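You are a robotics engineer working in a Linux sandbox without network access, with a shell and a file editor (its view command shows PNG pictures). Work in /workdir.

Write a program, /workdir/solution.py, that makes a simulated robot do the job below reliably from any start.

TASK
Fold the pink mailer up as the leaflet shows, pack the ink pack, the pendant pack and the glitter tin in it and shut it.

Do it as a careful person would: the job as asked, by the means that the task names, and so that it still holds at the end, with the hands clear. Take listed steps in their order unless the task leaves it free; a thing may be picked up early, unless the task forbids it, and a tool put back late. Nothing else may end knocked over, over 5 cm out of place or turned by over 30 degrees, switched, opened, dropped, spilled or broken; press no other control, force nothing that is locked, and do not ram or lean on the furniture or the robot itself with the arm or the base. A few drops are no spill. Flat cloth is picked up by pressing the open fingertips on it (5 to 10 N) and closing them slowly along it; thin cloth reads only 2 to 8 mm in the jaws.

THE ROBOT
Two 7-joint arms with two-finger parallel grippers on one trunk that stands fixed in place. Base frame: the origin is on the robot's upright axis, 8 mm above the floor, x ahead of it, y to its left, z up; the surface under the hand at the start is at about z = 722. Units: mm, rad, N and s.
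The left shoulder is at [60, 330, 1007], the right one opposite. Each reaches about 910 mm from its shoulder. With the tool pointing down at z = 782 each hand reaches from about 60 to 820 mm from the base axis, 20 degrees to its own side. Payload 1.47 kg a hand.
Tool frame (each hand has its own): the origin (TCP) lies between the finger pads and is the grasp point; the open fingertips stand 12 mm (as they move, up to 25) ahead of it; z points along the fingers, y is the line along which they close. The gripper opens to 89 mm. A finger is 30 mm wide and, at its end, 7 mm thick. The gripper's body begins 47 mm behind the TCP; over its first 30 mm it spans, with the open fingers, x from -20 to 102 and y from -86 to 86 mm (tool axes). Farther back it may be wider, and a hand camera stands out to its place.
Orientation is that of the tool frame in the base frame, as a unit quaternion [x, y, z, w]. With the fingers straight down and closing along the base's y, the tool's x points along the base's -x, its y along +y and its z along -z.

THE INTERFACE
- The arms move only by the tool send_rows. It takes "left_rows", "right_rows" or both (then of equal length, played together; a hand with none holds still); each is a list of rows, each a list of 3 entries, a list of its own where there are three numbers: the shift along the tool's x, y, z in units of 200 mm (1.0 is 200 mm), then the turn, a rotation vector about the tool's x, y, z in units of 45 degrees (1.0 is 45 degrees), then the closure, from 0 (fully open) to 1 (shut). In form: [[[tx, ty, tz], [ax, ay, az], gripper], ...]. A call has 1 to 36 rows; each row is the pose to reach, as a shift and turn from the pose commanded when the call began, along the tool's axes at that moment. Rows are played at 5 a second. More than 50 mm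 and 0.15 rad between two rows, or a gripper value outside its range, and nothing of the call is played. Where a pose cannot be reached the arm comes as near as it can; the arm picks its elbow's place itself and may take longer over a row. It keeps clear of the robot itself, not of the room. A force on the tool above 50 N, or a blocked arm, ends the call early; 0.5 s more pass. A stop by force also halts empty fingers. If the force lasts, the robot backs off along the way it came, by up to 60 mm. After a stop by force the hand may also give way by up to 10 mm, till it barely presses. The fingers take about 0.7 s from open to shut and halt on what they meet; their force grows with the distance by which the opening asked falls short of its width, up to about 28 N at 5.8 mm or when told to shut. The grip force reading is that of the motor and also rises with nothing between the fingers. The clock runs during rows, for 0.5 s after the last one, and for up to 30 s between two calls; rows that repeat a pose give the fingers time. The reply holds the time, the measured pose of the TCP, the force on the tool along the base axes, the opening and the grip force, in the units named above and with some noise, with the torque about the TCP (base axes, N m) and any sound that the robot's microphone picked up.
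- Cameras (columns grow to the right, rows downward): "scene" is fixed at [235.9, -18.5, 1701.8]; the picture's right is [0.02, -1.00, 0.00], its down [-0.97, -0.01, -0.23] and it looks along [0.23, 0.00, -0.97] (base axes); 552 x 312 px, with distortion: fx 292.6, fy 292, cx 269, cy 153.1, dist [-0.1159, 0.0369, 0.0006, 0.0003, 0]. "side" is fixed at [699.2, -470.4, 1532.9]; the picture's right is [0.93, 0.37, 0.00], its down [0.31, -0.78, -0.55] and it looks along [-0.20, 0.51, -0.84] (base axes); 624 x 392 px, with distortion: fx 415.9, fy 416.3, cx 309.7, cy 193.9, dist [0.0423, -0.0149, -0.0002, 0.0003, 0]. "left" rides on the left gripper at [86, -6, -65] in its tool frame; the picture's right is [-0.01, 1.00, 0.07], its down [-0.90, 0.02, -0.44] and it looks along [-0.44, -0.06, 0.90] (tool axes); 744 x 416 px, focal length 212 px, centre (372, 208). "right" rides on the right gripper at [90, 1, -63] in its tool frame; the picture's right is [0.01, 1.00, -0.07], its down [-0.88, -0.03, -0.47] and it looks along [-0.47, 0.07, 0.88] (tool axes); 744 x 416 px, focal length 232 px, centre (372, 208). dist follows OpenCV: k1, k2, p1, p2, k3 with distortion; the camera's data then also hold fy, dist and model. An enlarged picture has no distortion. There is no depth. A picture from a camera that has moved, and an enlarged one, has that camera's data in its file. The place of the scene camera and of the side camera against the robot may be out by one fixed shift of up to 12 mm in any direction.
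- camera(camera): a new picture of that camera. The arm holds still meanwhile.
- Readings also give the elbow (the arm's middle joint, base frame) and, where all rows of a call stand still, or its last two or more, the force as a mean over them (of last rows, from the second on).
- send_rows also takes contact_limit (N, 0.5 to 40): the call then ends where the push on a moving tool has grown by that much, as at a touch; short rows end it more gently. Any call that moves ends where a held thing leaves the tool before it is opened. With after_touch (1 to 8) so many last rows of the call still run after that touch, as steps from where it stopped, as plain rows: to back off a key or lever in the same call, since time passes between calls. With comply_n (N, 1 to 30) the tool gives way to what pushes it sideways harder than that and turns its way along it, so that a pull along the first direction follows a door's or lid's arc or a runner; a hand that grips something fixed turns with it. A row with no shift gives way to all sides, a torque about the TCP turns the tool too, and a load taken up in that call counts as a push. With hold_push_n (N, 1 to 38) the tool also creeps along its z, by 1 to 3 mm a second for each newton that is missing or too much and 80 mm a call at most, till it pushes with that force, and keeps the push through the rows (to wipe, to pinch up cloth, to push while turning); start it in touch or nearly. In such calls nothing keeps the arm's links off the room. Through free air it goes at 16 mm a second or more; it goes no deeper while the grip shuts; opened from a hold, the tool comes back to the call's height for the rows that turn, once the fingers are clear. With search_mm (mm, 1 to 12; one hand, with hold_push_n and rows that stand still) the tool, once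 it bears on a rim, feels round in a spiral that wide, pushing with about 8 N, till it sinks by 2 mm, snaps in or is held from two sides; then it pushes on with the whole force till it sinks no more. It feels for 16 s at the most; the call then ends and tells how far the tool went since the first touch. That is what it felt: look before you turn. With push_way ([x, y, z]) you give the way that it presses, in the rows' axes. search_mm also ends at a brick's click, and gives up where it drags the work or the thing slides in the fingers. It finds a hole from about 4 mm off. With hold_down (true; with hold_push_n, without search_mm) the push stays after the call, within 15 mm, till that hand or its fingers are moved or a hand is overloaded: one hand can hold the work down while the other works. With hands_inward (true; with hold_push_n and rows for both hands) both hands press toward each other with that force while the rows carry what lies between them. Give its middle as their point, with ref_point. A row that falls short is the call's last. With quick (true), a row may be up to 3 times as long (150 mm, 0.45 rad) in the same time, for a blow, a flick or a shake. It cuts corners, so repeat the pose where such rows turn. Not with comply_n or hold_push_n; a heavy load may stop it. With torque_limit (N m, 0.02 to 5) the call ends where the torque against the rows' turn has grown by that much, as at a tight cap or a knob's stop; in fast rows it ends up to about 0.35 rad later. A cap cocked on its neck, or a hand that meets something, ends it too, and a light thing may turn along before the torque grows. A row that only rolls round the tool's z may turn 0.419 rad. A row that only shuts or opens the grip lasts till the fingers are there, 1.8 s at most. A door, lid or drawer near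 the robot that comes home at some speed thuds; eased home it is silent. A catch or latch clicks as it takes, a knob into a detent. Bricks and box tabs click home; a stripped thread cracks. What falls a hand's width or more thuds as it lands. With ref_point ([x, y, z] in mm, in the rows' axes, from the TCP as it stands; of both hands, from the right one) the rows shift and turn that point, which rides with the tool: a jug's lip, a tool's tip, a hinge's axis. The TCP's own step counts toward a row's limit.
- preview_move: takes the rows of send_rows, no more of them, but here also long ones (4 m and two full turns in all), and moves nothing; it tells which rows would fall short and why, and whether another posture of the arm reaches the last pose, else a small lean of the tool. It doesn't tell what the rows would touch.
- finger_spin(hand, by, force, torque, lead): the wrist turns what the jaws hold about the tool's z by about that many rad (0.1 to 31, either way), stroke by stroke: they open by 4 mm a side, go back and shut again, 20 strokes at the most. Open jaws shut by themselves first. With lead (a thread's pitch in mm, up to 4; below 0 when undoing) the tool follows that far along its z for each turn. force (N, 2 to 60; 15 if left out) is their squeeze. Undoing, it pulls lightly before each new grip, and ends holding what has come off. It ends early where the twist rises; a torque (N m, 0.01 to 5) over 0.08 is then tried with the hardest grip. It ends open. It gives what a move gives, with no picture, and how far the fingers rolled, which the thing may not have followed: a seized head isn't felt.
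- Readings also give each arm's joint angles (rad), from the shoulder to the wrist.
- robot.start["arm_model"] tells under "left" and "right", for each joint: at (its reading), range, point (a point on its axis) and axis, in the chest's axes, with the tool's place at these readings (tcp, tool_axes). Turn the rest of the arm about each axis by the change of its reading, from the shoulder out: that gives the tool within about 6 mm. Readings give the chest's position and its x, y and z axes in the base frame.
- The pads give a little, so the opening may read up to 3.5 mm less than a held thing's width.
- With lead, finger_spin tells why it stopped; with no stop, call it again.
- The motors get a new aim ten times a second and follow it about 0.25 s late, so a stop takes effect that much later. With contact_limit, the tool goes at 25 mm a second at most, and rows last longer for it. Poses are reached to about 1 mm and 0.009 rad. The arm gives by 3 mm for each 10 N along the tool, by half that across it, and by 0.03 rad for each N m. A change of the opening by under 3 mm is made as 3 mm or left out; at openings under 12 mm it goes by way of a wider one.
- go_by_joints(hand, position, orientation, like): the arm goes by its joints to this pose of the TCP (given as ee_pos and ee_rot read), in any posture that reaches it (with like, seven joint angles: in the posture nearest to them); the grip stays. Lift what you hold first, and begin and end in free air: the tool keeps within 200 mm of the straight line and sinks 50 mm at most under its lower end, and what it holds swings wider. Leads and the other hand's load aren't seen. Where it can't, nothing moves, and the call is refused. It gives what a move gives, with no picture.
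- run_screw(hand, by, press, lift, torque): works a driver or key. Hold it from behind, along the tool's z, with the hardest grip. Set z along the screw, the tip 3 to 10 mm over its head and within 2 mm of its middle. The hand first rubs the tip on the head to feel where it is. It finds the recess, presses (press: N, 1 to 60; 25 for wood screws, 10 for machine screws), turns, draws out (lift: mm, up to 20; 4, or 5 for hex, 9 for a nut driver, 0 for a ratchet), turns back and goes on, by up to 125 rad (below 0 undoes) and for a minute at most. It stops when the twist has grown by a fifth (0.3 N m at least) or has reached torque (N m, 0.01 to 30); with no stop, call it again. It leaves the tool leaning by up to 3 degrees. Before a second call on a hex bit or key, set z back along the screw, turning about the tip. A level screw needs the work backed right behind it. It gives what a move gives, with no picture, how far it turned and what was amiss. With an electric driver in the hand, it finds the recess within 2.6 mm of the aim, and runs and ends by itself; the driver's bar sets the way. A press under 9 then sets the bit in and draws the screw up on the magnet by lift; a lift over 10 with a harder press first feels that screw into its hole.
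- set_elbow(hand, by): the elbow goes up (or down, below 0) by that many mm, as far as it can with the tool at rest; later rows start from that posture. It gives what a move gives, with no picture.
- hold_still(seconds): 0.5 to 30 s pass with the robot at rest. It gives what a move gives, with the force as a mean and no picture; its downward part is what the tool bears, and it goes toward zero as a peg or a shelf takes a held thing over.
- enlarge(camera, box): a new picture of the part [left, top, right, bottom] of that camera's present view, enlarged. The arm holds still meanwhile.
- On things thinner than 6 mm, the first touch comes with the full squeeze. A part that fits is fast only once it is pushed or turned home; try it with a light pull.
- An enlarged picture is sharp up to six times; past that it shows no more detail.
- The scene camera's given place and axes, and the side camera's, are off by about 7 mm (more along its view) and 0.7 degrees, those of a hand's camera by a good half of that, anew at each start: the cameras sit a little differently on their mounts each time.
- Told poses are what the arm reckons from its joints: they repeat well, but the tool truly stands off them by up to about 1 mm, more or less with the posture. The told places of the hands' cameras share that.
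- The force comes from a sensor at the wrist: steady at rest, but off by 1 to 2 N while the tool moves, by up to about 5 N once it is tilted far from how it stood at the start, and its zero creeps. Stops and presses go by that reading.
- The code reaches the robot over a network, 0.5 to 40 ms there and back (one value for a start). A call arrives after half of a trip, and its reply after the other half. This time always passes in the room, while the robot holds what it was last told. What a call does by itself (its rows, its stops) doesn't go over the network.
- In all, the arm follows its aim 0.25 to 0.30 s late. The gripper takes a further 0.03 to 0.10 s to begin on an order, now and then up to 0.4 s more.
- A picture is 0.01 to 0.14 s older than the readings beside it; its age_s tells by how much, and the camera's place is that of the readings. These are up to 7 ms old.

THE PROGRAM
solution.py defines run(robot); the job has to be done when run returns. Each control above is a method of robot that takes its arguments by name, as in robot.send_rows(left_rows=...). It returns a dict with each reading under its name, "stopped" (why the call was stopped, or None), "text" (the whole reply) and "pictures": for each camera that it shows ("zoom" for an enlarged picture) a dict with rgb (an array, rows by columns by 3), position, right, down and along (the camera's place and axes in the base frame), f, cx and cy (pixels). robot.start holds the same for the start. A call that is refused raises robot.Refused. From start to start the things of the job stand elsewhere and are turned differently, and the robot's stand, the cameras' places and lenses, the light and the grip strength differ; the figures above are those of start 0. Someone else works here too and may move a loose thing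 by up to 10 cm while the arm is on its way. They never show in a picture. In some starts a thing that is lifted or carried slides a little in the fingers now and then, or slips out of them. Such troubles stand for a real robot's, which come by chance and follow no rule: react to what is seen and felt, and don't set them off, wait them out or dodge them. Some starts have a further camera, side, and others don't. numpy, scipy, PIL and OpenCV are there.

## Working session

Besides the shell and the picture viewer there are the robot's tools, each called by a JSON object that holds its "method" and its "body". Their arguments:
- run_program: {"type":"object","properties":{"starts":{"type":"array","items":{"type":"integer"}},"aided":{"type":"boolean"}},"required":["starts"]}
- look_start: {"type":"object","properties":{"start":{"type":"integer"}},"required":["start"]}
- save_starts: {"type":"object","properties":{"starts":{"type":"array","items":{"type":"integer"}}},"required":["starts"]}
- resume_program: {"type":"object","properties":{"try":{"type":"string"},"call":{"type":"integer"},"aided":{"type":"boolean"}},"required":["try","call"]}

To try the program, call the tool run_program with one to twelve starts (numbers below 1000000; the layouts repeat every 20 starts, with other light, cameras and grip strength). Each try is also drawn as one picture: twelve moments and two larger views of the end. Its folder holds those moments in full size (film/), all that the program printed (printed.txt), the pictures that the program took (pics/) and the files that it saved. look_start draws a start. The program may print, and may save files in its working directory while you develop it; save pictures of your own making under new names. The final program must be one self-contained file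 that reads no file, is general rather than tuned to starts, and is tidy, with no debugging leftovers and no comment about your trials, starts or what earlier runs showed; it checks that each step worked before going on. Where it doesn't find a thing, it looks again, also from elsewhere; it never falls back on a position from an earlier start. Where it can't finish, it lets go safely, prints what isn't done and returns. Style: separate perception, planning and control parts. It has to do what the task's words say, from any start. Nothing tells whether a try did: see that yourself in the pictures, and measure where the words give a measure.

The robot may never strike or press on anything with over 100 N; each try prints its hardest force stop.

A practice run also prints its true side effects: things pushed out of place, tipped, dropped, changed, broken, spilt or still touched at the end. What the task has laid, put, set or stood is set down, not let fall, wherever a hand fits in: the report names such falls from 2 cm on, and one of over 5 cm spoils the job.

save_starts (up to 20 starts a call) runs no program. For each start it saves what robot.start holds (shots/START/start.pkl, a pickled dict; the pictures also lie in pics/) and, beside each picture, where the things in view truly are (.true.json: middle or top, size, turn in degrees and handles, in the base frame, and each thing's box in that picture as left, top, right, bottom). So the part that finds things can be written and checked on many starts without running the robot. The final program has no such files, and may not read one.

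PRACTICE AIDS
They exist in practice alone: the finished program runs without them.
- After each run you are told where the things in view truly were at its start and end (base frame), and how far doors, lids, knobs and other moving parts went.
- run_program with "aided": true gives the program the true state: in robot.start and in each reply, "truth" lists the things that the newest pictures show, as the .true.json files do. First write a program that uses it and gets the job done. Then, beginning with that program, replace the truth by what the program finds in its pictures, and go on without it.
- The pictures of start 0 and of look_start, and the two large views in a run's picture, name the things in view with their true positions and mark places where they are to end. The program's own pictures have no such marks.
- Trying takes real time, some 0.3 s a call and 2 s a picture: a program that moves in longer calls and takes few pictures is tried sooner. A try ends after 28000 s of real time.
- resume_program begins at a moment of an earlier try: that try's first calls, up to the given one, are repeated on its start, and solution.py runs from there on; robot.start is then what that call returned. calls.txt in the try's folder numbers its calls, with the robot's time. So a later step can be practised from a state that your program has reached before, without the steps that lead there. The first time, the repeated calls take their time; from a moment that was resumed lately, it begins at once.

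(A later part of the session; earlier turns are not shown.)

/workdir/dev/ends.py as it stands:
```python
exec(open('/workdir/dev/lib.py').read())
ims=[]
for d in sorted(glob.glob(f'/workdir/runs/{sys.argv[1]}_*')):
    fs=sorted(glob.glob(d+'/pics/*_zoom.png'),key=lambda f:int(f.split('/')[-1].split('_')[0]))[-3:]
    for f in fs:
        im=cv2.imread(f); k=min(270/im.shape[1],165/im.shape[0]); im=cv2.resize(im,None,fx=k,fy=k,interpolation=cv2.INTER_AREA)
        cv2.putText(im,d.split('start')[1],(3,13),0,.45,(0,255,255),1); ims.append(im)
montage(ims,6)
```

{"method": "run_program", "body": {"starts": [352,353,354,355,356,357,358,359]}}

```text
start 352: the program ran to its end; ended at 599 s after 452 calls; force stops 0; side effects: none; picture: runs/073_start352/film.png
truly, at the start (base frame, mm): pink mailer middle [407.0, 116.0, 737.0], turned -109.0 degrees; ink pack middle [611.0, -226.0, 744.0], turned 167.0 degrees; pink mailer inside top [411.0, 114.0, 738.0], turned -109.0 degrees; pendant pack middle [766.0, 129.0, 744.0], turned -89.0 degrees; glitter tin middle [607.0, 272.0, 743.0], turned -94.0 degrees; pink mailer left outer wall middle [456.0, 255.0, 737.0], turned to 0.0 degrees (shut 90.0, open 0.0); pink mailer left wall top middle [469.0, 290.0, 737.0], turned to 0.0 degrees (shut 90.0, open 0.0); pink mailer left inner wall middle [481.0, 325.0, 737.0], turned to 0.0 degrees (shut 90.0, open 0.0); pink mailer right back ear middle [458.0, -53.0, 737.0], turned to 0.0 degrees (shut 90.0, open 0.0); pink mailer left back ear middle [553.0, 215.0, 737.0], turned to 0.0 degrees (shut 90.0, open 0.0); pink mailer right inner wall middle [334.0, -93.0, 737.0], turned to 0.0 degrees (shut 90.0, open 0.0); pink mailer left front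 ear middle [356.0, 285.0, 737.0], turned to -0.0 degrees (shut 90.0, open 0.0); pink mailer right wall top middle [346.0, -59.0, 737.0], turned to 0.0 degrees (shut 90.0, open 0.0); pink mailer right lid wing middle [564.0, -75.0, 737.0], turned to 0.0 degrees (shut 90.0, open 0.0); pink mailer right outer wall middle [358.0, -23.0, 737.0], turned to 0.0 degrees (shut 90.0, open 0.0); pink mailer back wall middle [507.0, 81.0, 737.0], turned to -0.0 degrees (shut 90.0, open 0.0)
truly, at the end (base frame, mm): pink mailer middle [448.0, 89.0, 737.0], turned -95.0 degrees; ink pack middle [440.0, 53.0, 747.0], turned 175.0 degrees; pink mailer inside top [452.0, 89.0, 738.0], turned -95.0 degrees; pendant pack middle [479.0, 119.0, 747.0], turned -95.0 degrees; glitter tin middle [422.0, 128.0, 746.0], turned -24.0 degrees; pink mailer right wall top middle [438.0, -21.0, 805.0], turned to 87.7 degrees (shut 90.0, open 0.0); pink mailer left wall top middle [458.0, 199.0, 805.0], turned to 91.3 degrees (shut 90.0, open 0.0); pink mailer right outer wall middle [438.0, -24.0, 771.0], turned to 89.6 degrees (shut 90.0, open 0.0); pink mailer right front ear middle [399.0, -17.0, 770.0], turned to 89.6 degrees (shut 90.0, open 0.0); pink mailer left outer wall middle [458.0, 202.0, 771.0], turned to 89.6 degrees (shut 90.0, open 0.0); pink mailer right inner wall middle [439.0, -17.0, 771.0], turned to 91.6 degrees (shut 90.0, open 0.0); pink mailer right lid wing middle [439.0, -9.0, 777.0], turned to 98.0 degrees (shut 90.0, open 0.0); pink mailer left front ear middle [418.0, 202.0, 770.0], turned to 89.6 degrees (shut 90.0, open 0.0); pink mailer left inner wall middle [457.0, 195.0, 771.0], turned to 88.1 degrees (shut 90.0, open 0.0); pink mailer left lid wing middle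 [456.0, 187.0, 777.0], turned to 97.6 degrees (shut 90.0, open 0.0); pink mailer right back ear middle [476.0, -24.0, 769.0], turned to 89.6 degrees (shut 90.0, open 0.0)
truly, parts that move: pink mailer left outer wall turns from 90 (shut) to 0 (open) degrees: 0 at the start, 0 to 90.4 on the way, 89.6 at the end; pink mailer left wall top turns from 90 (shut) to 0 (open) degrees: 0 at the start, -0.2 to 99.5 on the way, 91.3 at the end; pink mailer left inner wall turns from 90 (shut) to 0 (open) degrees: 0 at the start, 0 to 108.3 on the way, 88.1 at the end; pink mailer right back ear turns from 90 (shut) to 0 (open) degrees: 0 at the start, -10.4 to 165.6 on the way, 89.6 at the end; pink mailer left back ear turns from 90 (shut) to 0 (open) degrees: 0 at the start, -10.4 to 165.4 on the way, 89.6 at the end; pink mailer right inner wall turns from 90 (shut) to 0 (open) degrees: 0 at the start, 0 to 109.4 on the way, 91.6 at the end; pink mailer left front ear turns from 90 (shut) to 0 (open) degrees: -0 at the start, -8.4 to 169.3 on the way, 89.6 at the end; pink mailer right wall top turns from 90 (shut) to 0 (open) degrees: 0 at the start, 0 to 98.7 on the way, 87.7 at the end
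The mailer is folded, packed and shut.

start 353: the program ran to its end; ended at 564 s after 424 calls; force stops 0; side effects: none; picture: runs/073_start353/film.png
truly, at the start (base frame, mm): pink mailer middle [475.0, -31.0, 737.0], turned -79.0 degrees; ink pack middle [670.0, -209.0, 744.0], turned -164.0 degrees; pink mailer inside top [479.0, -30.0, 738.0], turned -79.0 degrees; pendant pack middle [688.0, 220.0, 744.0], turned -32.0 degrees; glitter tin middle [581.0, 197.0, 743.0], turned -97.0 degrees; pink mailer left inner wall middle [435.0, 187.0, 737.0], turned to 0.0 degrees (shut 90.0, open 0.0); pink mailer left wall top middle [441.0, 151.0, 737.0], turned to 0.0 degrees (shut 90.0, open 0.0); pink mailer right wall top middle [509.0, -213.0, 737.0], turned to 0.0 degrees (shut 90.0, open 0.0); pink mailer right outer wall middle [502.0, -176.0, 737.0], turned to 0.0 degrees (shut 90.0, open 0.0); pink mailer right front ear middle [399.0, -190.0, 737.0], turned to -0.0 degrees (shut 90.0, open 0.0); pink mailer right inner wall middle [516.0, -249.0, 737.0], turned to 0.0 degrees (shut 90.0, open 0.0); pink mailer left outer wall middle [448.0, 114.0, 737.0], turned to 0.0 degrees (shut 90.0, open 0.0); pink mailer left front ear middle [347.0, 90.0, 737.0], turned to -0.0 degrees (shut 90.0, open 0.0); pink mailer left back ear middle [552.0, 128.0, 737.0], turned to 0.0 degrees (shut 90.0, open 0.0); pink mailer right back ear middle [604.0, -152.0, 737.0], turned to 0.0 degrees (shut 90.0, open 0.0); pink mailer front wall middle [372.0, -51.0, 737.0], turned to 0.0 degrees (shut 90.0, open 0.0)
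truly, at the end (base frame, mm): pink mailer middle [472.0, -26.0, 737.0], turned -87.0 degrees; ink pack middle [470.0, -62.0, 747.0], turned -177.0 degrees; pink mailer inside top [476.0, -26.0, 738.0], turned -87.0 degrees; pendant pack middle [500.0, 12.0, 747.0], turned -87.0 degrees; glitter tin middle [440.0, 10.0, 746.0], turned -78.0 degrees; pink mailer right wall top middle [479.0, -136.0, 805.0], turned to 91.4 degrees (shut 90.0, open 0.0); pink mailer left wall top middle [466.0, 84.0, 805.0], turned to 89.5 degrees (shut 90.0, open 0.0); pink mailer right outer wall middle [479.0, -139.0, 771.0], turned to 89.6 degrees (shut 90.0, open 0.0); pink mailer right front ear middle [439.0, -138.0, 770.0], turned to 89.6 degrees (shut 90.0, open 0.0); pink mailer right inner wall middle [478.0, -132.0, 771.0], turned to 88.0 degrees (shut 90.0, open 0.0); pink mailer right lid wing middle [477.0, -125.0, 777.0], turned to 96.4 degrees (shut 90.0, open 0.0); pink mailer left front ear middle [427.0, 82.0, 770.0], turned to 89.6 degrees (shut 90.0, open 0.0); pink mailer left outer wall middle [466.0, 87.0, 771.0], turned to 89.6 degrees (shut 90.0, open 0.0); pink mailer right back ear middle [517.0, -134.0, 769.0], turned to 89.6 degrees (shut 90.0, open 0.0); pink mailer left lid wing middle [466.0, 73.0, 777.0], turned to 96.5 degrees (shut 90.0, open 0.0); pink mailer left inner wall middle [467.0, 80.0, 771.0], turned to 89.9 degrees (shut 90.0, open 0.0)
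truly, parts that move: pink mailer left inner wall turns from 90 (shut) to 0 (open) degrees: 0 at the start, 0 to 108.2 on the way, 89.9 at the end; pink mailer left wall top turns from 90 (shut) to 0 (open) degrees: 0 at the start, 0 to 98.5 on the way, 89.5 at the end; pink mailer right wall top turns from 90 (shut) to 0 (open) degrees: 0 at the start, -0.2 to 99.4 on the way, 91.4 at the end; pink mailer right outer wall turns from 90 (shut) to 0 (open) degrees: 0 at the start, -0.1 to 90.4 on the way, 89.6 at the end; pink mailer right front ear turns from 90 (shut) to 0 (open) degrees: -0 at the start, -11 to 168.7 on the way, 89.6 at the end; pink mailer right inner wall turns from 90 (shut) to 0 (open) degrees: 0 at the start, 0 to 108.7 on the way, 88 at the end; pink mailer left outer wall turns from 90 (shut) to 0 (open) degrees: 0 at the start, 0 to 90.4 on the way, 89.6 at the end; pink mailer left front ear turns from 90 (shut) to 0 (open) degrees: -0 at the start, -11 to 172 on the way, 89.6 at the end
The mailer is folded, packed and shut.

start 354: the program ran to its end; ended at 569 s after 425 calls; force stops 0; side effects: none; picture: runs/073_start354/film.png
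truly, at the start (base frame, mm): pink mailer middle [390.0, 30.0, 728.0], turned -95.0 degrees; ink pack middle [608.0, -218.0, 735.0], turned -51.0 degrees; pink mailer inside top [394.0, 30.0, 729.0], turned -95.0 degrees; pendant pack middle [758.0, 180.0, 734.0], turned 107.0 degrees; glitter tin middle [527.0, 275.0, 735.0], turned -102.0 degrees; pink mailer left inner wall middle [410.0, 251.0, 728.0], turned to 0.0 degrees (shut 90.0, open 0.0); pink mailer left wall top middle [407.0, 214.0, 728.0], turned to 0.0 degrees (shut 90.0, open 0.0); pink mailer left outer wall middle [403.0, 177.0, 728.0], turned to 0.0 degrees (shut 90.0, open 0.0); pink mailer left back ear middle [507.0, 162.0, 728.0], turned to 0.0 degrees (shut 90.0, open 0.0); pink mailer right back ear middle [480.0, -121.0, 728.0], turned to 0.0 degrees (shut 90.0, open 0.0); pink mailer right wall top middle [372.0, -154.0, 728.0], turned to 0.0 degrees (shut 90.0, open 0.0); pink mailer right outer wall middle [376.0, -117.0, 728.0], turned to 0.0 degrees (shut 90.0, open 0.0); pink mailer right inner wall middle [369.0, -191.0, 728.0], turned to 0.0 degrees (shut 90.0, open 0.0); pink mailer left front ear middle [299.0, 181.0, 728.0], turned to -0.0 degrees (shut 90.0, open 0.0); pink mailer left lid wing middle [612.0, 138.0, 728.0], turned to 0.0 degrees (shut 90.0, open 0.0); pink mailer right lid wing middle [588.0, -117.0, 728.0], turned to 0.0 degrees (shut 90.0, open 0.0)
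truly, at the end (base frame, mm): pink mailer middle [437.0, 24.0, 728.0], turned -93.0 degrees; ink pack middle [431.0, -13.0, 738.0], turned -3.0 degrees; pink mailer inside top [441.0, 23.0, 729.0], turned -93.0 degrees; pendant pack middle [467.0, 56.0, 737.0], turned 178.0 degrees; glitter tin middle [409.0, 62.0, 738.0], turned -60.0 degrees; pink mailer right wall top middle [430.0, -86.0, 796.0], turned to 90.0 degrees (shut 90.0, open 0.0); pink mailer left wall top middle [443.0, 134.0, 796.0], turned to 91.3 degrees (shut 90.0, open 0.0); pink mailer left outer wall middle [444.0, 137.0, 762.0], turned to 89.6 degrees (shut 90.0, open 0.0); pink mailer right outer wall middle [430.0, -90.0, 762.0], turned to 89.6 degrees (shut 90.0, open 0.0); pink mailer right front ear middle [391.0, -84.0, 761.0], turned to 89.6 degrees (shut 90.0, open 0.0); pink mailer left front ear middle [404.0, 136.0, 761.0], turned to 89.6 degrees (shut 90.0, open 0.0); pink mailer right inner wall middle [430.0, -83.0, 762.0], turned to 89.4 degrees (shut 90.0, open 0.0); pink mailer right lid wing middle [430.0, -74.0, 768.0], turned to 98.3 degrees (shut 90.0, open 0.0); pink mailer left inner wall middle [443.0, 130.0, 762.0], turned to 88.1 degrees (shut 90.0, open 0.0); pink mailer left lid wing middle [442.0, 122.0, 768.0], turned to 96.9 degrees (shut 90.0, open 0.0); pink mailer left back ear middle [482.0, 131.0, 760.0], turned to 89.6 degrees (shut 90.0, open 0.0)
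truly, parts that move: pink mailer left inner wall turns from 90 (shut) to 0 (open) degrees: 0 at the start, 0 to 109.4 on the way, 88.1 at the end; pink mailer left wall top turns from 90 (shut) to 0 (open) degrees: 0 at the start, -0.2 to 99 on the way, 91.3 at the end; pink mailer left outer wall turns from 90 (shut) to 0 (open) degrees: 0 at the start, 0 to 90.4 on the way, 89.6 at the end; pink mailer left back ear turns from 90 (shut) to 0 (open) degrees: 0 at the start, -9.9 to 167.3 on the way, 89.6 at the end; pink mailer right back ear turns from 90 (shut) to 0 (open) degrees: 0 at the start, -9.9 to 165.1 on the way, 89.6 at the end; pink mailer right wall top turns from 90 (shut) to 0 (open) degrees: 0 at the start, 0 to 99.2 on the way, 90 at the end; pink mailer right outer wall turns from 90 (shut) to 0 (open) degrees: 0 at the start, 0 to 90.4 on the way, 89.6 at the end; pink mailer right inner wall turns from 90 (shut) to 0 (open) degrees: 0 at the start, 0 to 107.6 on the way, 89.4 at the end
The mailer is folded, packed and shut.

start 355: the program ran to its end; ended at 565 s after 431 calls; force stops 0; side effects: none; picture: runs/073_start355/film.png
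truly, at the start (base frame, mm): pink mailer middle [459.0, -84.0, 725.0], turned -69.0 degrees; ink pack middle [740.0, -228.0, 732.0], turned 148.0 degrees; pink mailer inside top [463.0, -83.0, 726.0], turned -69.0 degrees; pendant pack middle [733.0, 229.0, 732.0], turned 35.0 degrees; glitter tin middle [501.0, 207.0, 731.0], turned 138.0 degrees; pink mailer right front ear middle [414.0, -255.0, 725.0], turned to -0.0 degrees (shut 90.0, open 0.0); pink mailer front wall middle [361.0, -123.0, 725.0], turned to 0.0 degrees (shut 90.0, open 0.0); pink mailer right outer wall middle [513.0, -222.0, 725.0], turned to 0.0 degrees (shut 90.0, open 0.0); pink mailer right wall top middle [526.0, -256.0, 725.0], turned to 0.0 degrees (shut 90.0, open 0.0); pink mailer left inner wall middle [378.0, 122.0, 725.0], turned to 0.0 degrees (shut 90.0, open 0.0); pink mailer right inner wall middle [540.0, -291.0, 725.0], turned to 0.0 degrees (shut 90.0, open 0.0); pink mailer left wall top middle [392.0, 88.0, 725.0], turned to 0.0 degrees (shut 90.0, open 0.0); pink mailer left back ear middle [504.0, 86.0, 725.0], turned to 0.0 degrees (shut 90.0, open 0.0); pink mailer left outer wall middle [405.0, 53.0, 725.0], turned to 0.0 degrees (shut 90.0, open 0.0); pink mailer right back ear middle [608.0, -179.0, 725.0], turned to 0.0 degrees (shut 90.0, open 0.0); pink mailer back wall middle [557.0, -46.0, 725.0], turned to -0.0 degrees (shut 90.0, open 0.0)
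truly, at the end (base frame, mm): pink mailer middle [469.0, -87.0, 725.0], turned -86.0 degrees; ink pack middle [467.0, -123.0, 735.0], turned -176.0 degrees; pink mailer inside top [473.0, -86.0, 726.0], turned -86.0 degrees; pendant pack middle [494.0, -49.0, 735.0], turned 4.0 degrees; glitter tin middle [436.0, -53.0, 734.0], turned -172.0 degrees; pink mailer right wall top middle [477.0, -197.0, 793.0], turned to 91.8 degrees (shut 90.0, open 0.0); pink mailer left wall top middle [461.0, 23.0, 793.0], turned to 87.5 degrees (shut 90.0, open 0.0); pink mailer right outer wall middle [478.0, -200.0, 759.0], turned to 89.6 degrees (shut 90.0, open 0.0); pink mailer right front ear middle [438.0, -200.0, 758.0], turned to 89.6 degrees (shut 90.0, open 0.0); pink mailer right inner wall middle [477.0, -193.0, 759.0], turned to 87.6 degrees (shut 90.0, open 0.0); pink mailer right lid wing middle [476.0, -185.0, 765.0], turned to 97.4 degrees (shut 90.0, open 0.0); pink mailer right back ear middle [516.0, -194.0, 757.0], turned to 89.6 degrees (shut 90.0, open 0.0); pink mailer left front ear middle [422.0, 20.0, 758.0], turned to 89.6 degrees (shut 90.0, open 0.0); pink mailer left outer wall middle [461.0, 26.0, 759.0], turned to 89.6 degrees (shut 90.0, open 0.0); pink mailer left inner wall middle [461.0, 19.0, 760.0], turned to 91.9 degrees (shut 90.0, open 0.0); pink mailer left lid wing middle [461.0, 12.0, 765.0], turned to 97.4 degrees (shut 90.0, open 0.0)
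truly, parts that move: pink mailer right front ear turns from 90 (shut) to 0 (open) degrees: -0 at the start, -8.6 to 168.3 on the way, 89.6 at the end; pink mailer front wall turns from 90 (shut) to 0 (open) degrees: 0 at the start, 0 to 139.9 on the way, 89.2 at the end; pink mailer right outer wall turns from 90 (shut) to 0 (open) degrees: 0 at the start, 0 to 90.4 on the way, 89.6 at the end; pink mailer right wall top turns from 90 (shut) to 0 (open) degrees: 0 at the start, -0.2 to 99.3 on the way, 91.8 at the end; pink mailer left inner wall turns from 90 (shut) to 0 (open) degrees: 0 at the start, 0 to 108.8 on the way, 91.9 at the end; pink mailer right inner wall turns from 90 (shut) to 0 (open) degrees: 0 at the start, 0 to 108.6 on the way, 87.6 at the end; pink mailer left wall top turns from 90 (shut) to 0 (open) degrees: 0 at the start, 0 to 98.2 on the way, 87.5 at the end; pink mailer left back ear turns from 90 (shut) to 0 (open) degrees: 0 at the start, -9.7 to 164.6 on the way, 89.6 at the end
The mailer is folded, packed and shut.

start 356: the program ran to its end; ended at 578 s after 428 calls; force stops 0; side effects: none; picture: runs/073_start356/film.png
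truly, at the start (base frame, mm): pink mailer middle [356.0, -7.0, 725.0], turned -91.0 degrees; ink pack middle [666.0, -235.0, 732.0], turned -160.0 degrees; pink mailer inside top [360.0, -7.0, 726.0], turned -91.0 degrees; pendant pack middle [704.0, 206.0, 732.0], turned 21.0 degrees; glitter tin middle [727.0, 114.0, 731.0], turned 80.0 degrees; pink mailer left wall top middle [359.0, 178.0, 725.0], turned to 0.0 degrees (shut 90.0, open 0.0); pink mailer left inner wall middle [360.0, 214.0, 725.0], turned to 0.0 degrees (shut 90.0, open 0.0); pink mailer left back ear middle [463.0, 133.0, 725.0], turned to 0.0 degrees (shut 90.0, open 0.0); pink mailer right inner wall middle [351.0, -229.0, 725.0], turned to 0.0 degrees (shut 90.0, open 0.0); pink mailer right wall top middle [352.0, -192.0, 725.0], turned to 0.0 degrees (shut 90.0, open 0.0); pink mailer left outer wall middle [359.0, 140.0, 725.0], turned to 0.0 degrees (shut 90.0, open 0.0); pink mailer right back ear middle [457.0, -152.0, 725.0], turned to 0.0 degrees (shut 90.0, open 0.0); pink mailer right outer wall middle [353.0, -155.0, 725.0], turned to 0.0 degrees (shut 90.0, open 0.0); pink mailer left lid wing middle [569.0, 116.0, 725.0], turned to 0.0 degrees (shut 90.0, open 0.0); pink mailer left front ear middle [254.0, 137.0, 725.0], turned to -0.0 degrees (shut 90.0, open 0.0); pink mailer right lid wing middle [564.0, -139.0, 725.0], turned to 0.0 degrees (shut 90.0, open 0.0)
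truly, at the end (base frame, mm): pink mailer middle [404.0, -4.0, 725.0], turned -95.0 degrees; ink pack middle [397.0, -39.0, 735.0], turned 175.0 degrees; pink mailer inside top [408.0, -4.0, 726.0], turned -95.0 degrees; pendant pack middle [431.0, 28.0, 735.0], turned 87.0 degrees; glitter tin middle [374.0, 35.0, 734.0], turned -178.0 degrees; pink mailer left wall top middle [414.0, 106.0, 793.0], turned to 92.0 degrees (shut 90.0, open 0.0); pink mailer right wall top middle [394.0, -114.0, 793.0], turned to 92.3 degrees (shut 90.0, open 0.0); pink mailer left outer wall middle [414.0, 109.0, 759.0], turned to 89.6 degrees (shut 90.0, open 0.0); pink mailer left front ear middle [375.0, 109.0, 758.0], turned to 89.6 degrees (shut 90.0, open 0.0); pink mailer left inner wall middle [414.0, 102.0, 759.0], turned to 87.4 degrees (shut 90.0, open 0.0); pink mailer left lid wing middle [412.0, 93.0, 765.0], turned to 100.2 degrees (shut 90.0, open 0.0); pink mailer right outer wall middle [394.0, -117.0, 759.0], turned to 89.6 degrees (shut 90.0, open 0.0); pink mailer right front ear middle [355.0, -110.0, 758.0], turned to 89.6 degrees (shut 90.0, open 0.0); pink mailer right inner wall middle [395.0, -110.0, 759.0], turned to 87.1 degrees (shut 90.0, open 0.0); pink mailer right lid wing middle [395.0, -102.0, 765.0], turned to 98.6 degrees (shut 90.0, open 0.0); pink mailer left back ear middle [452.0, 102.0, 757.0], turned to 89.6 degrees (shut 90.0, open 0.0)
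truly, parts that move: pink mailer left wall top turns from 90 (shut) to 0 (open) degrees: 0 at the start, -0.2 to 99.3 on the way, 92 at the end; pink mailer left inner wall turns from 90 (shut) to 0 (open) degrees: 0 at the start, 0 to 109.5 on the way, 87.4 at the end; pink mailer left back ear turns from 90 (shut) to 0 (open) degrees: 0 at the start, -10.6 to 166.2 on the way, 89.6 at the end; pink mailer right inner wall turns from 90 (shut) to 0 (open) degrees: 0 at the start, 0 to 109.2 on the way, 87.1 at the end; pink mailer right wall top turns from 90 (shut) to 0 (open) degrees: 0 at the start, 0 to 98.3 on the way, 92.3 at the end; pink mailer left outer wall turns from 90 (shut) to 0 (open) degrees: 0 at the start, -0.1 to 90.4 on the way, 89.6 at the end; pink mailer right back ear turns from 90 (shut) to 0 (open) degrees: 0 at the start, -10.6 to 163 on the way, 89.6 at the end; pink mailer right outer wall turns from 90 (shut) to 0 (open) degrees: 0 at the start, 0 to 90.4 on the way, 89.6 at the end
The mailer is folded, packed and shut.

start 357: the program ran to its end; ended at 575 s after 422 calls; force stops 0; side effects: none; picture: runs/073_start357/film.png
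truly, at the start (base frame, mm): pink mailer middle [429.0, -114.0, 733.0], turned -78.0 degrees; ink pack middle [609.0, -369.0, 740.0], turned -159.0 degrees; pink mailer inside top [432.0, -113.0, 734.0], turned -78.0 degrees; pendant pack middle [710.0, 153.0, 739.0], turned 107.0 degrees; glitter tin middle [482.0, 176.0, 740.0], turned 16.0 degrees; pink mailer left back ear middle [502.0, 46.0, 733.0], turned to 0.0 degrees (shut 90.0, open 0.0); pink mailer left lid wing middle [610.0, 54.0, 733.0], turned to 0.0 degrees (shut 90.0, open 0.0); pink mailer left wall top middle [391.0, 67.0, 733.0], turned to 0.0 degrees (shut 90.0, open 0.0); pink mailer left inner wall middle [384.0, 103.0, 733.0], turned to 0.0 degrees (shut 90.0, open 0.0); pink mailer left outer wall middle [399.0, 31.0, 733.0], turned to 0.0 degrees (shut 90.0, open 0.0); pink mailer back wall middle [532.0, -93.0, 733.0], turned to -0.0 degrees (shut 90.0, open 0.0); pink mailer lid middle [634.0, -72.0, 733.0], turned to -0.0 degrees (shut 90.0, open 0.0); pink mailer right outer wall middle [458.0, -258.0, 733.0], turned to 0.0 degrees (shut 90.0, open 0.0); pink mailer left front ear middle [298.0, 5.0, 733.0], turned to -0.0 degrees (shut 90.0, open 0.0); pink mailer right front ear middle [355.0, -274.0, 733.0], turned to -0.0 degrees (shut 90.0, open 0.0); pink mailer front wall middle [325.0, -135.0, 733.0], turned to 0.0 degrees (shut 90.0, open 0.0)
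truly, at the end (base frame, mm): pink mailer middle [463.0, -106.0, 733.0], turned -87.0 degrees; ink pack middle [460.0, -142.0, 743.0], turned -176.0 degrees; pink mailer inside top [467.0, -106.0, 734.0], turned -87.0 degrees; pendant pack middle [494.0, -70.0, 742.0], turned -176.0 degrees; glitter tin middle [433.0, -72.0, 743.0], turned 65.0 degrees; pink mailer right wall top middle [470.0, -216.0, 801.0], turned to 92.1 degrees (shut 90.0, open 0.0); pink mailer left wall top middle [457.0, 4.0, 801.0], turned to 88.8 degrees (shut 90.0, open 0.0); pink mailer right outer wall middle [470.0, -219.0, 767.0], turned to 89.6 degrees (shut 90.0, open 0.0); pink mailer right front ear middle [430.0, -218.0, 766.0], turned to 89.6 degrees (shut 90.0, open 0.0); pink mailer right inner wall middle [470.0, -212.0, 767.0], turned to 87.3 degrees (shut 90.0, open 0.0); pink mailer right lid wing middle [468.0, -205.0, 773.0], turned to 96.8 degrees (shut 90.0, open 0.0); pink mailer left outer wall middle [457.0, 7.0, 767.0], turned to 89.6 degrees (shut 90.0, open 0.0); pink mailer left front ear middle [418.0, 2.0, 766.0], turned to 89.6 degrees (shut 90.0, open 0.0); pink mailer right back ear middle [508.0, -214.0, 765.0], turned to 89.6 degrees (shut 90.0, open 0.0); pink mailer left inner wall middle [457.0, 0.0, 768.0], turned to 90.6 degrees (shut 90.0, open 0.0); pink mailer left lid wing middle [457.0, -8.0, 773.0], turned to 98.5 degrees (shut 90.0, open 0.0)
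truly, parts that move: pink mailer left back ear turns from 90 (shut) to 0 (open) degrees: 0 at the start, -9.8 to 161.8 on the way, 89.6 at the end; pink mailer left lid wing turns from 90 (shut) to 0 (open) degrees: 0 at the start, 0 to 166.1 on the way, 98.5 at the end; pink mailer left wall top turns from 90 (shut) to 0 (open) degrees: 0 at the start, 0 to 99.1 on the way, 88.8 at the end; pink mailer left inner wall turns from 90 (shut) to 0 (open) degrees: 0 at the start, 0 to 109.4 on the way, 90.6 at the end; pink mailer left outer wall turns from 90 (shut) to 0 (open) degrees: 0 at the start, 0 to 90.4 on the way, 89.6 at the end; pink mailer back wall turns from 90 (shut) to 0 (open) degrees: -0 at the start, -0 to 142.5 on the way, 91.1 at the end; pink mailer lid turns from 90 (shut) to 0 (open) degrees: -0 at the start, -1.1 to 90.8 on the way, 90.8 at the end; pink mailer right outer wall turns from 90 (shut) to 0 (open) degrees: 0 at the start, -0.1 to 90.4 on the way, 89.6 at the end
The mailer is folded, packed and shut.

start 358: the program ran to its end; ended at 582 s after 430 calls; force stops 0; side effects: none; picture: runs/073_start358/film.png
truly, at the start (base frame, mm): pink mailer middle [420.0, 79.0, 729.0], turned -124.0 degrees; ink pack middle [449.0, -224.0, 736.0], turned 21.0 degrees; pink mailer inside top [424.0, 77.0, 730.0], turned -124.0 degrees; pendant pack middle [739.0, 175.0, 735.0], turned -66.0 degrees; glitter tin middle [655.0, 209.0, 736.0], turned 89.0 degrees; pink mailer right lid wing middle [522.0, -146.0, 729.0], turned to 0.0 degrees (shut 90.0, open 0.0); pink mailer tuck flap middle [676.0, -97.0, 729.0], turned to -0.0 degrees (shut 90.0, open 0.0); pink mailer lid middle [593.0, -40.0, 729.0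], turned to -0.0 degrees (shut 90.0, open 0.0); mailer leaflet middle [847.0, -114.0, 860.0], turned -89.0 degrees; pink mailer left front ear middle [415.0, 255.0, 729.0], turned to -0.0 degrees (shut 90.0, open 0.0); pink mailer right back ear middle [426.0, -98.0, 729.0], turned to 0.0 degrees (shut 90.0, open 0.0); pink mailer left outer wall middle [504.0, 200.0, 729.0], turned to 0.0 degrees (shut 90.0, open 0.0); pink mailer front wall middle [333.0, 138.0, 729.0], turned to 0.0 degrees (shut 90.0, open 0.0); pink mailer left wall top middle [525.0, 231.0, 729.0], turned to 0.0 degrees (shut 90.0, open 0.0); pink mailer left inner wall middle [546.0, 261.0, 729.0], turned to 0.0 degrees (shut 90.0, open 0.0); pink mailer back wall middle [507.0, 19.0, 729.0], turned to -0.0 degrees (shut 90.0, open 0.0)
truly, at the end (base frame, mm): pink mailer middle [453.0, 65.0, 729.0], turned -93.0 degrees; ink pack middle [445.0, 28.0, 739.0], turned -4.0 degrees; pink mailer inside top [457.0, 64.0, 730.0], turned -93.0 degrees; pendant pack middle [484.0, 99.0, 738.0], turned -3.0 degrees; glitter tin middle [426.0, 102.0, 739.0], turned 130.0 degrees; pink mailer left wall top middle [459.0, 175.0, 797.0], turned to 91.6 degrees (shut 90.0, open 0.0); pink mailer right wall top middle [447.0, -45.0, 797.0], turned to 89.3 degrees (shut 90.0, open 0.0); pink mailer left outer wall middle [460.0, 178.0, 763.0], turned to 89.6 degrees (shut 90.0, open 0.0); pink mailer left front ear middle [420.0, 177.0, 762.0], turned to 89.6 degrees (shut 90.0, open 0.0); pink mailer left inner wall middle [459.0, 171.0, 763.0], turned to 87.8 degrees (shut 90.0, open 0.0); pink mailer left lid wing middle [458.0, 162.0, 769.0], turned to 99.5 degrees (shut 90.0, open 0.0); pink mailer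 right outer wall middle [447.0, -49.0, 763.0], turned to 89.6 degrees (shut 90.0, open 0.0); pink mailer right front ear middle [407.0, -43.0, 762.0], turned to 89.6 degrees (shut 90.0, open 0.0); pink mailer left back ear middle [498.0, 172.0, 761.0], turned to 89.6 degrees (shut 90.0, open 0.0); pink mailer right inner wall middle [447.0, -42.0, 763.0], turned to 90.1 degrees (shut 90.0, open 0.0); pink mailer right lid wing middle [447.0, -33.0, 769.0], turned to 99.6 degrees (shut 90.0, open 0.0)
truly, parts that move: pink mailer right lid wing turns from 90 (shut) to 0 (open) degrees: 0 at the start, 0 to 167.8 on the way, 99.6 at the end; pink mailer tuck flap turns from 90 (shut) to 0 (open) degrees: -0 at the start, -0 to 130.4 on the way, 88.9 at the end; pink mailer lid turns from 90 (shut) to 0 (open) degrees: -0 at the start, -1.4 to 90.8 on the way, 90.8 at the end; pink mailer left front ear turns from 90 (shut) to 0 (open) degrees: -0 at the start, -7.8 to 169.2 on the way, 89.6 at the end; pink mailer right back ear turns from 90 (shut) to 0 (open) degrees: 0 at the start, -12.1 to 164.9 on the way, 89.6 at the end; pink mailer left outer wall turns from 90 (shut) to 0 (open) degrees: 0 at the start, 0 to 90.4 on the way, 89.6 at the end; pink mailer front wall turns from 90 (shut) to 0 (open) degrees: 0 at the start, 0 to 139.6 on the way, 89.2 at the end; pink mailer left wall top turns from 90 (shut) to 0 (open) degrees: 0 at the start, -0.4 to 99.4 on the way, 91.6 at the end
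The mailer is folded, packed and shut.

start 359: the program ran to its end; ended at 566 s after 425 calls; force stops 0; side effects: none; picture: runs/073_start359/film.png
truly, at the start (base frame, mm): pink mailer middle [446.0, -35.0, 736.0], turned -88.0 degrees; ink pack middle [499.0, -387.0, 743.0], turned 1.0 degrees; pink mailer inside top [450.0, -34.0, 738.0], turned -88.0 degrees; pendant pack middle [751.0, 112.0, 743.0], turned 158.0 degrees; glitter tin middle [629.0, 166.0, 743.0], turned -111.0 degrees; pink mailer left back ear middle [546.0, 111.0, 736.0], turned to 0.0 degrees (shut 90.0, open 0.0); pink mailer left inner wall middle [439.0, 187.0, 736.0], turned to 0.0 degrees (shut 90.0, open 0.0); pink mailer left wall top middle [441.0, 150.0, 736.0], turned to 0.0 degrees (shut 90.0, open 0.0); pink mailer left lid wing middle [653.0, 99.0, 736.0], turned to 0.0 degrees (shut 90.0, open 0.0); pink mailer left outer wall middle [442.0, 113.0, 736.0], turned to 0.0 degrees (shut 90.0, open 0.0); pink mailer right wall top middle [451.0, -219.0, 736.0], turned to 0.0 degrees (shut 90.0, open 0.0); pink mailer right inner wall middle [452.0, -256.0, 736.0], turned to 0.0 degrees (shut 90.0, open 0.0); pink mailer right outer wall middle [450.0, -182.0, 736.0], turned to 0.0 degrees (shut 90.0, open 0.0); pink mailer right front ear middle [346.0, -180.0, 736.0], turned to -0.0 degrees (shut 90.0, open 0.0); pink mailer left front ear middle [338.0, 105.0, 736.0], turned to -0.0 degrees (shut 90.0, open 0.0); pink mailer back wall middle [552.0, -31.0, 736.0], turned to -0.0 degrees (shut 90.0, open 0.0)
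truly, at the end (base frame, mm): pink mailer middle [477.0, -28.0, 736.0], turned -84.0 degrees; ink pack middle [475.0, -66.0, 746.0], turned 5.0 degrees; pink mailer inside top [481.0, -27.0, 738.0], turned -84.0 degrees; pendant pack middle [504.0, 10.0, 746.0], turned -174.0 degrees; glitter tin middle [445.0, 5.0, 746.0], turned -60.0 degrees; pink mailer left wall top middle [466.0, 82.0, 804.0], turned to 89.5 degrees (shut 90.0, open 0.0); pink mailer right wall top middle [488.0, -137.0, 804.0], turned to 91.7 degrees (shut 90.0, open 0.0); pink mailer left outer wall middle [465.0, 85.0, 771.0], turned to 89.6 degrees (shut 90.0, open 0.0); pink mailer left front ear middle [426.0, 78.0, 770.0], turned to 89.6 degrees (shut 90.0, open 0.0); pink mailer right outer wall middle [488.0, -141.0, 771.0], turned to 89.6 degrees (shut 90.0, open 0.0); pink mailer left lid wing middle [466.0, 71.0, 776.0], turned to 96.0 degrees (shut 90.0, open 0.0); pink mailer left inner wall middle [466.0, 78.0, 771.0], turned to 89.9 degrees (shut 90.0, open 0.0); pink mailer right front ear middle [449.0, -141.0, 770.0], turned to 89.6 degrees (shut 90.0, open 0.0); pink mailer right inner wall middle [488.0, -134.0, 771.0], turned to 87.7 degrees (shut 90.0, open 0.0); pink mailer right lid wing middle [486.0, -126.0, 777.0], turned to 97.3 degrees (shut 90.0, open 0.0); pink mailer left back ear middle [504.0, 86.0, 769.0], turned to 89.6 degrees (shut 90.0, open 0.0)
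truly, parts that move: pink mailer left back ear turns from 90 (shut) to 0 (open) degrees: 0 at the start, -9.7 to 164.4 on the way, 89.6 at the end; pink mailer left inner wall turns from 90 (shut) to 0 (open) degrees: 0 at the start, 0 to 108.8 on the way, 89.9 at the end; pink mailer left wall top turns from 90 (shut) to 0 (open) degrees: 0 at the start, 0 to 99.4 on the way, 89.5 at the end; pink mailer left lid wing turns from 90 (shut) to 0 (open) degrees: 0 at the start, 0 to 165.8 on the way, 96 at the end; pink mailer left outer wall turns from 90 (shut) to 0 (open) degrees: 0 at the start, 0 to 90.4 on the way, 89.6 at the end; pink mailer right wall top turns from 90 (shut) to 0 (open) degrees: 0 at the start, -0.2 to 99.2 on the way, 91.7 at the end; pink mailer right inner wall turns from 90 (shut) to 0 (open) degrees: 0 at the start, 0 to 108.2 on the way, 87.7 at the end; pink mailer right outer wall turns from 90 (shut) to 0 (open) degrees: 0 at the start, 0 to 90.4 on the way, 89.6 at the end
The mailer is folded, packed and shut.
```

```bash
cd /workdir && python3 dev/ends.py 073 && md5sum solution.py && for d in runs/072_* runs/073_*; do echo "$d: $(cat $d/printed.txt | tr '\n' '|')"; done; head -20 runs/072_start344/calls.txt
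```

```text
a00151d9edfa290429bcd8b7a479d221  solution.py
runs/072_start340: The mailer is folded, packed and shut.|
runs/072_start341: The mailer is folded, packed and shut.|
runs/072_start342: The mailer is folded, packed and shut.|
runs/072_start343: The mailer is folded, packed and shut.|
runs/072_start344: The mailer is folded, packed and shut.|
runs/072_start345: The mailer is folded, packed and shut.|
runs/072_start346: The mailer is folded, packed and shut.|
runs/072_start347: The mailer is folded, packed and shut.|
runs/072_start348: The mailer is folded, packed and shut.|
runs/072_start349: The mailer is folded, packed and shut.|
runs/072_start350: The mailer is folded, packed and shut.|
runs/072_start351: The mailer is folded, packed and shut.|
runs/073_start352: The mailer is folded, packed and shut.|
runs/073_start353: The mailer is folded, packed and shut.|
runs/073_start354: The mailer is folded, packed and shut.|
runs/073_start355: The mailer is folded, packed and shut.|
runs/073_start356: The mailer is folded, packed and shut.|
runs/073_start357: The mailer is folded, packed and shut.|
runs/073_start358: The mailer is folded, packed and shut.|
runs/073_start359: The mailer is folded, packed and shut.|
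1 0.0 s enlarge
2 0.1 s enlarge
3 3.9 s go_by_joints
4 7.9 s go_by_joints
5 7.9 s enlarge
6 9.6 s send_rows
7 9.6 s enlarge
8 9.6 s enlarge
9 9.7 s enlarge
10 12.0 s send_rows
11 12.0 s enlarge
12 12.0 s enlarge
13 12.0 s enlarge
14 12.5 s enlarge
15 20.7 s send_rows
16 23.8 s send_rows
17 25.5 s send_rows
18 26.2 s send_rows
19 27.6 s send_rows
20 28.7 s send_rows
```

View /workdir/runs/073_start355/film.png

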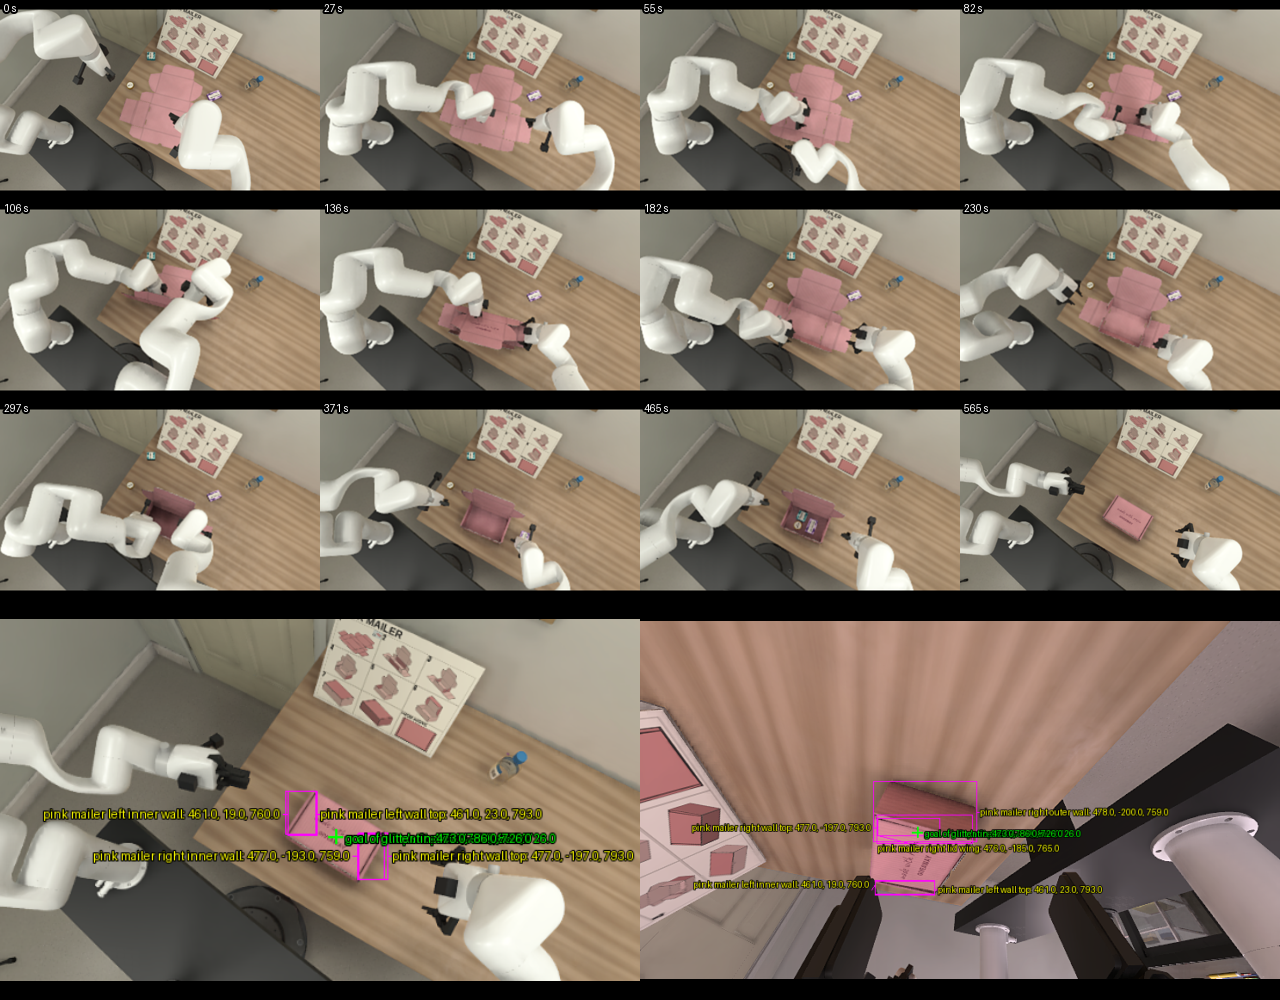

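View /workdir/v/b.png

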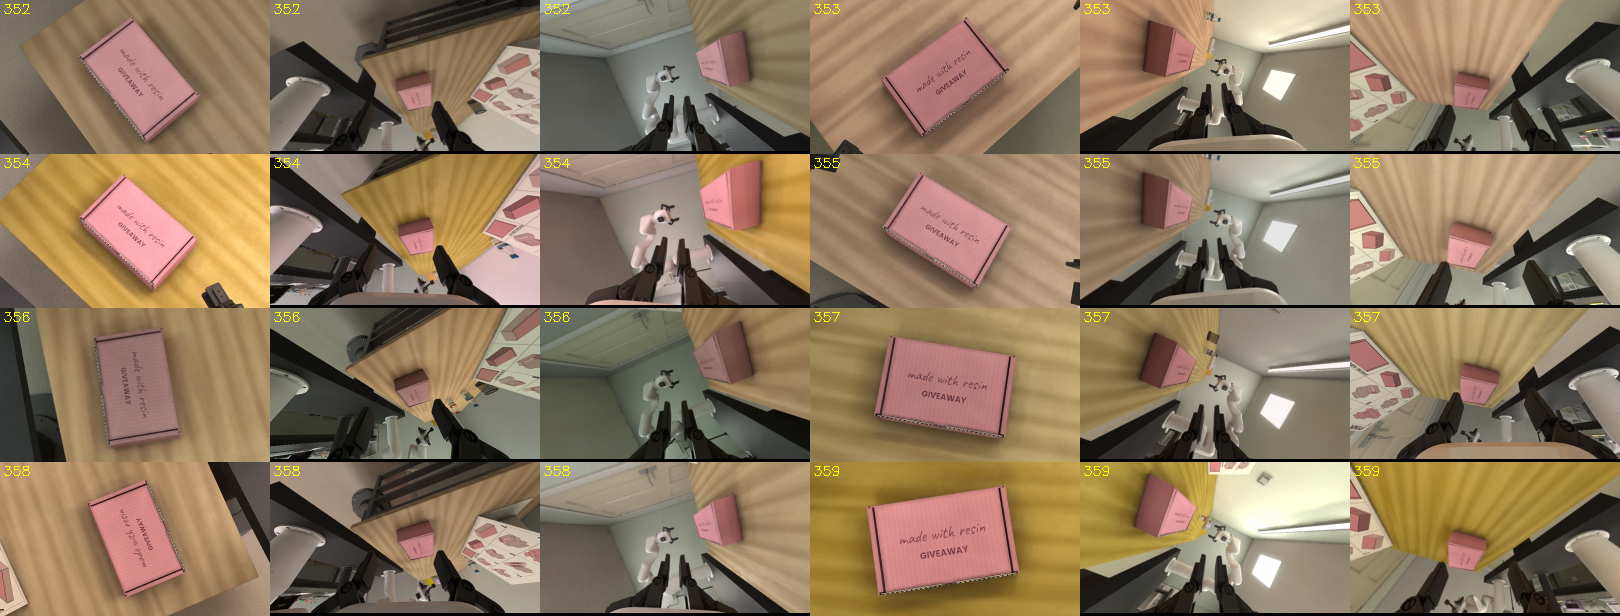

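```bash
cd /workdir && cat > /tmp/cmp.py <<'E'
import sys,difflib
def load(p):
    L=[l.split() for l in open(p+'/calls.txt')]
    out=[];t0=0
    for l in L:
        t=float(l[1]); out.append((int(l[0]),t,t-t0,' '.join(l[3:]))); t0=t
    return out
ref=load('runs/073_start359')
for p in ['runs/072_start340','runs/072_start344','runs/073_start352']:
    a=load(p)
    print(p,len(a),a[-1][1], set(x[3] for x in a))
    sm=difflib.SequenceMatcher(None,[x[3] for x in ref],[x[3] for x in a],autojunk=False)
    for op,i1,i2,j1,j2 in sm.get_opcodes():
        if op!='equal' and abs((j2-j1)-(i2-i1))>=3:
            print('  ',op,'ref',i1,i2,ref[min(i1,len(ref)-1)][1],'this',j1,j2,a[min(j1,len(a)-1)][1],a[min(j2,len(a)-1)][1])
E
python3 /tmp/cmp.py; ls runs/072_start344; ls runs/072_start344/pics | wc -l; ls runs/072_start344/pics | head
```

```text
runs/072_start340 452 604.2 {'send_rows', 'go_by_joints', 'hold_still', 'enlarge'}
   insert ref 236 236 342.1 this 233 236 340.3 343.4
   insert ref 306 306 421.4 this 306 330 419.3 454.7
   insert ref 325 325 434.8 this 349 354 464.4 473.5
runs/072_start344 481 619.1 {'send_rows', 'go_by_joints', 'hold_still', 'enlarge'}
   insert ref 29 29 35.7 this 29 66 34.9 87.6
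   insert ref 273 273 379.6 this 311 330 422.1 440.1
runs/073_start352 452 598.5 {'send_rows', 'go_by_joints', 'hold_still', 'enlarge'}
   insert ref 108 108 154.3 this 105 111 146.5 151.5
   insert ref 235 235 342.1 this 240 243 348.6 356.1
   insert ref 273 273 379.6 this 281 301 393.2 417.1
calls.txt
film
film.png
pics
printed.txt
solution.py
422
000_left.json
000_left.png
000_right.json
000_right.png
000_scene.json
000_scene.png
000_side.json
000_side.png
001_zoom.json
001_zoom.png
```

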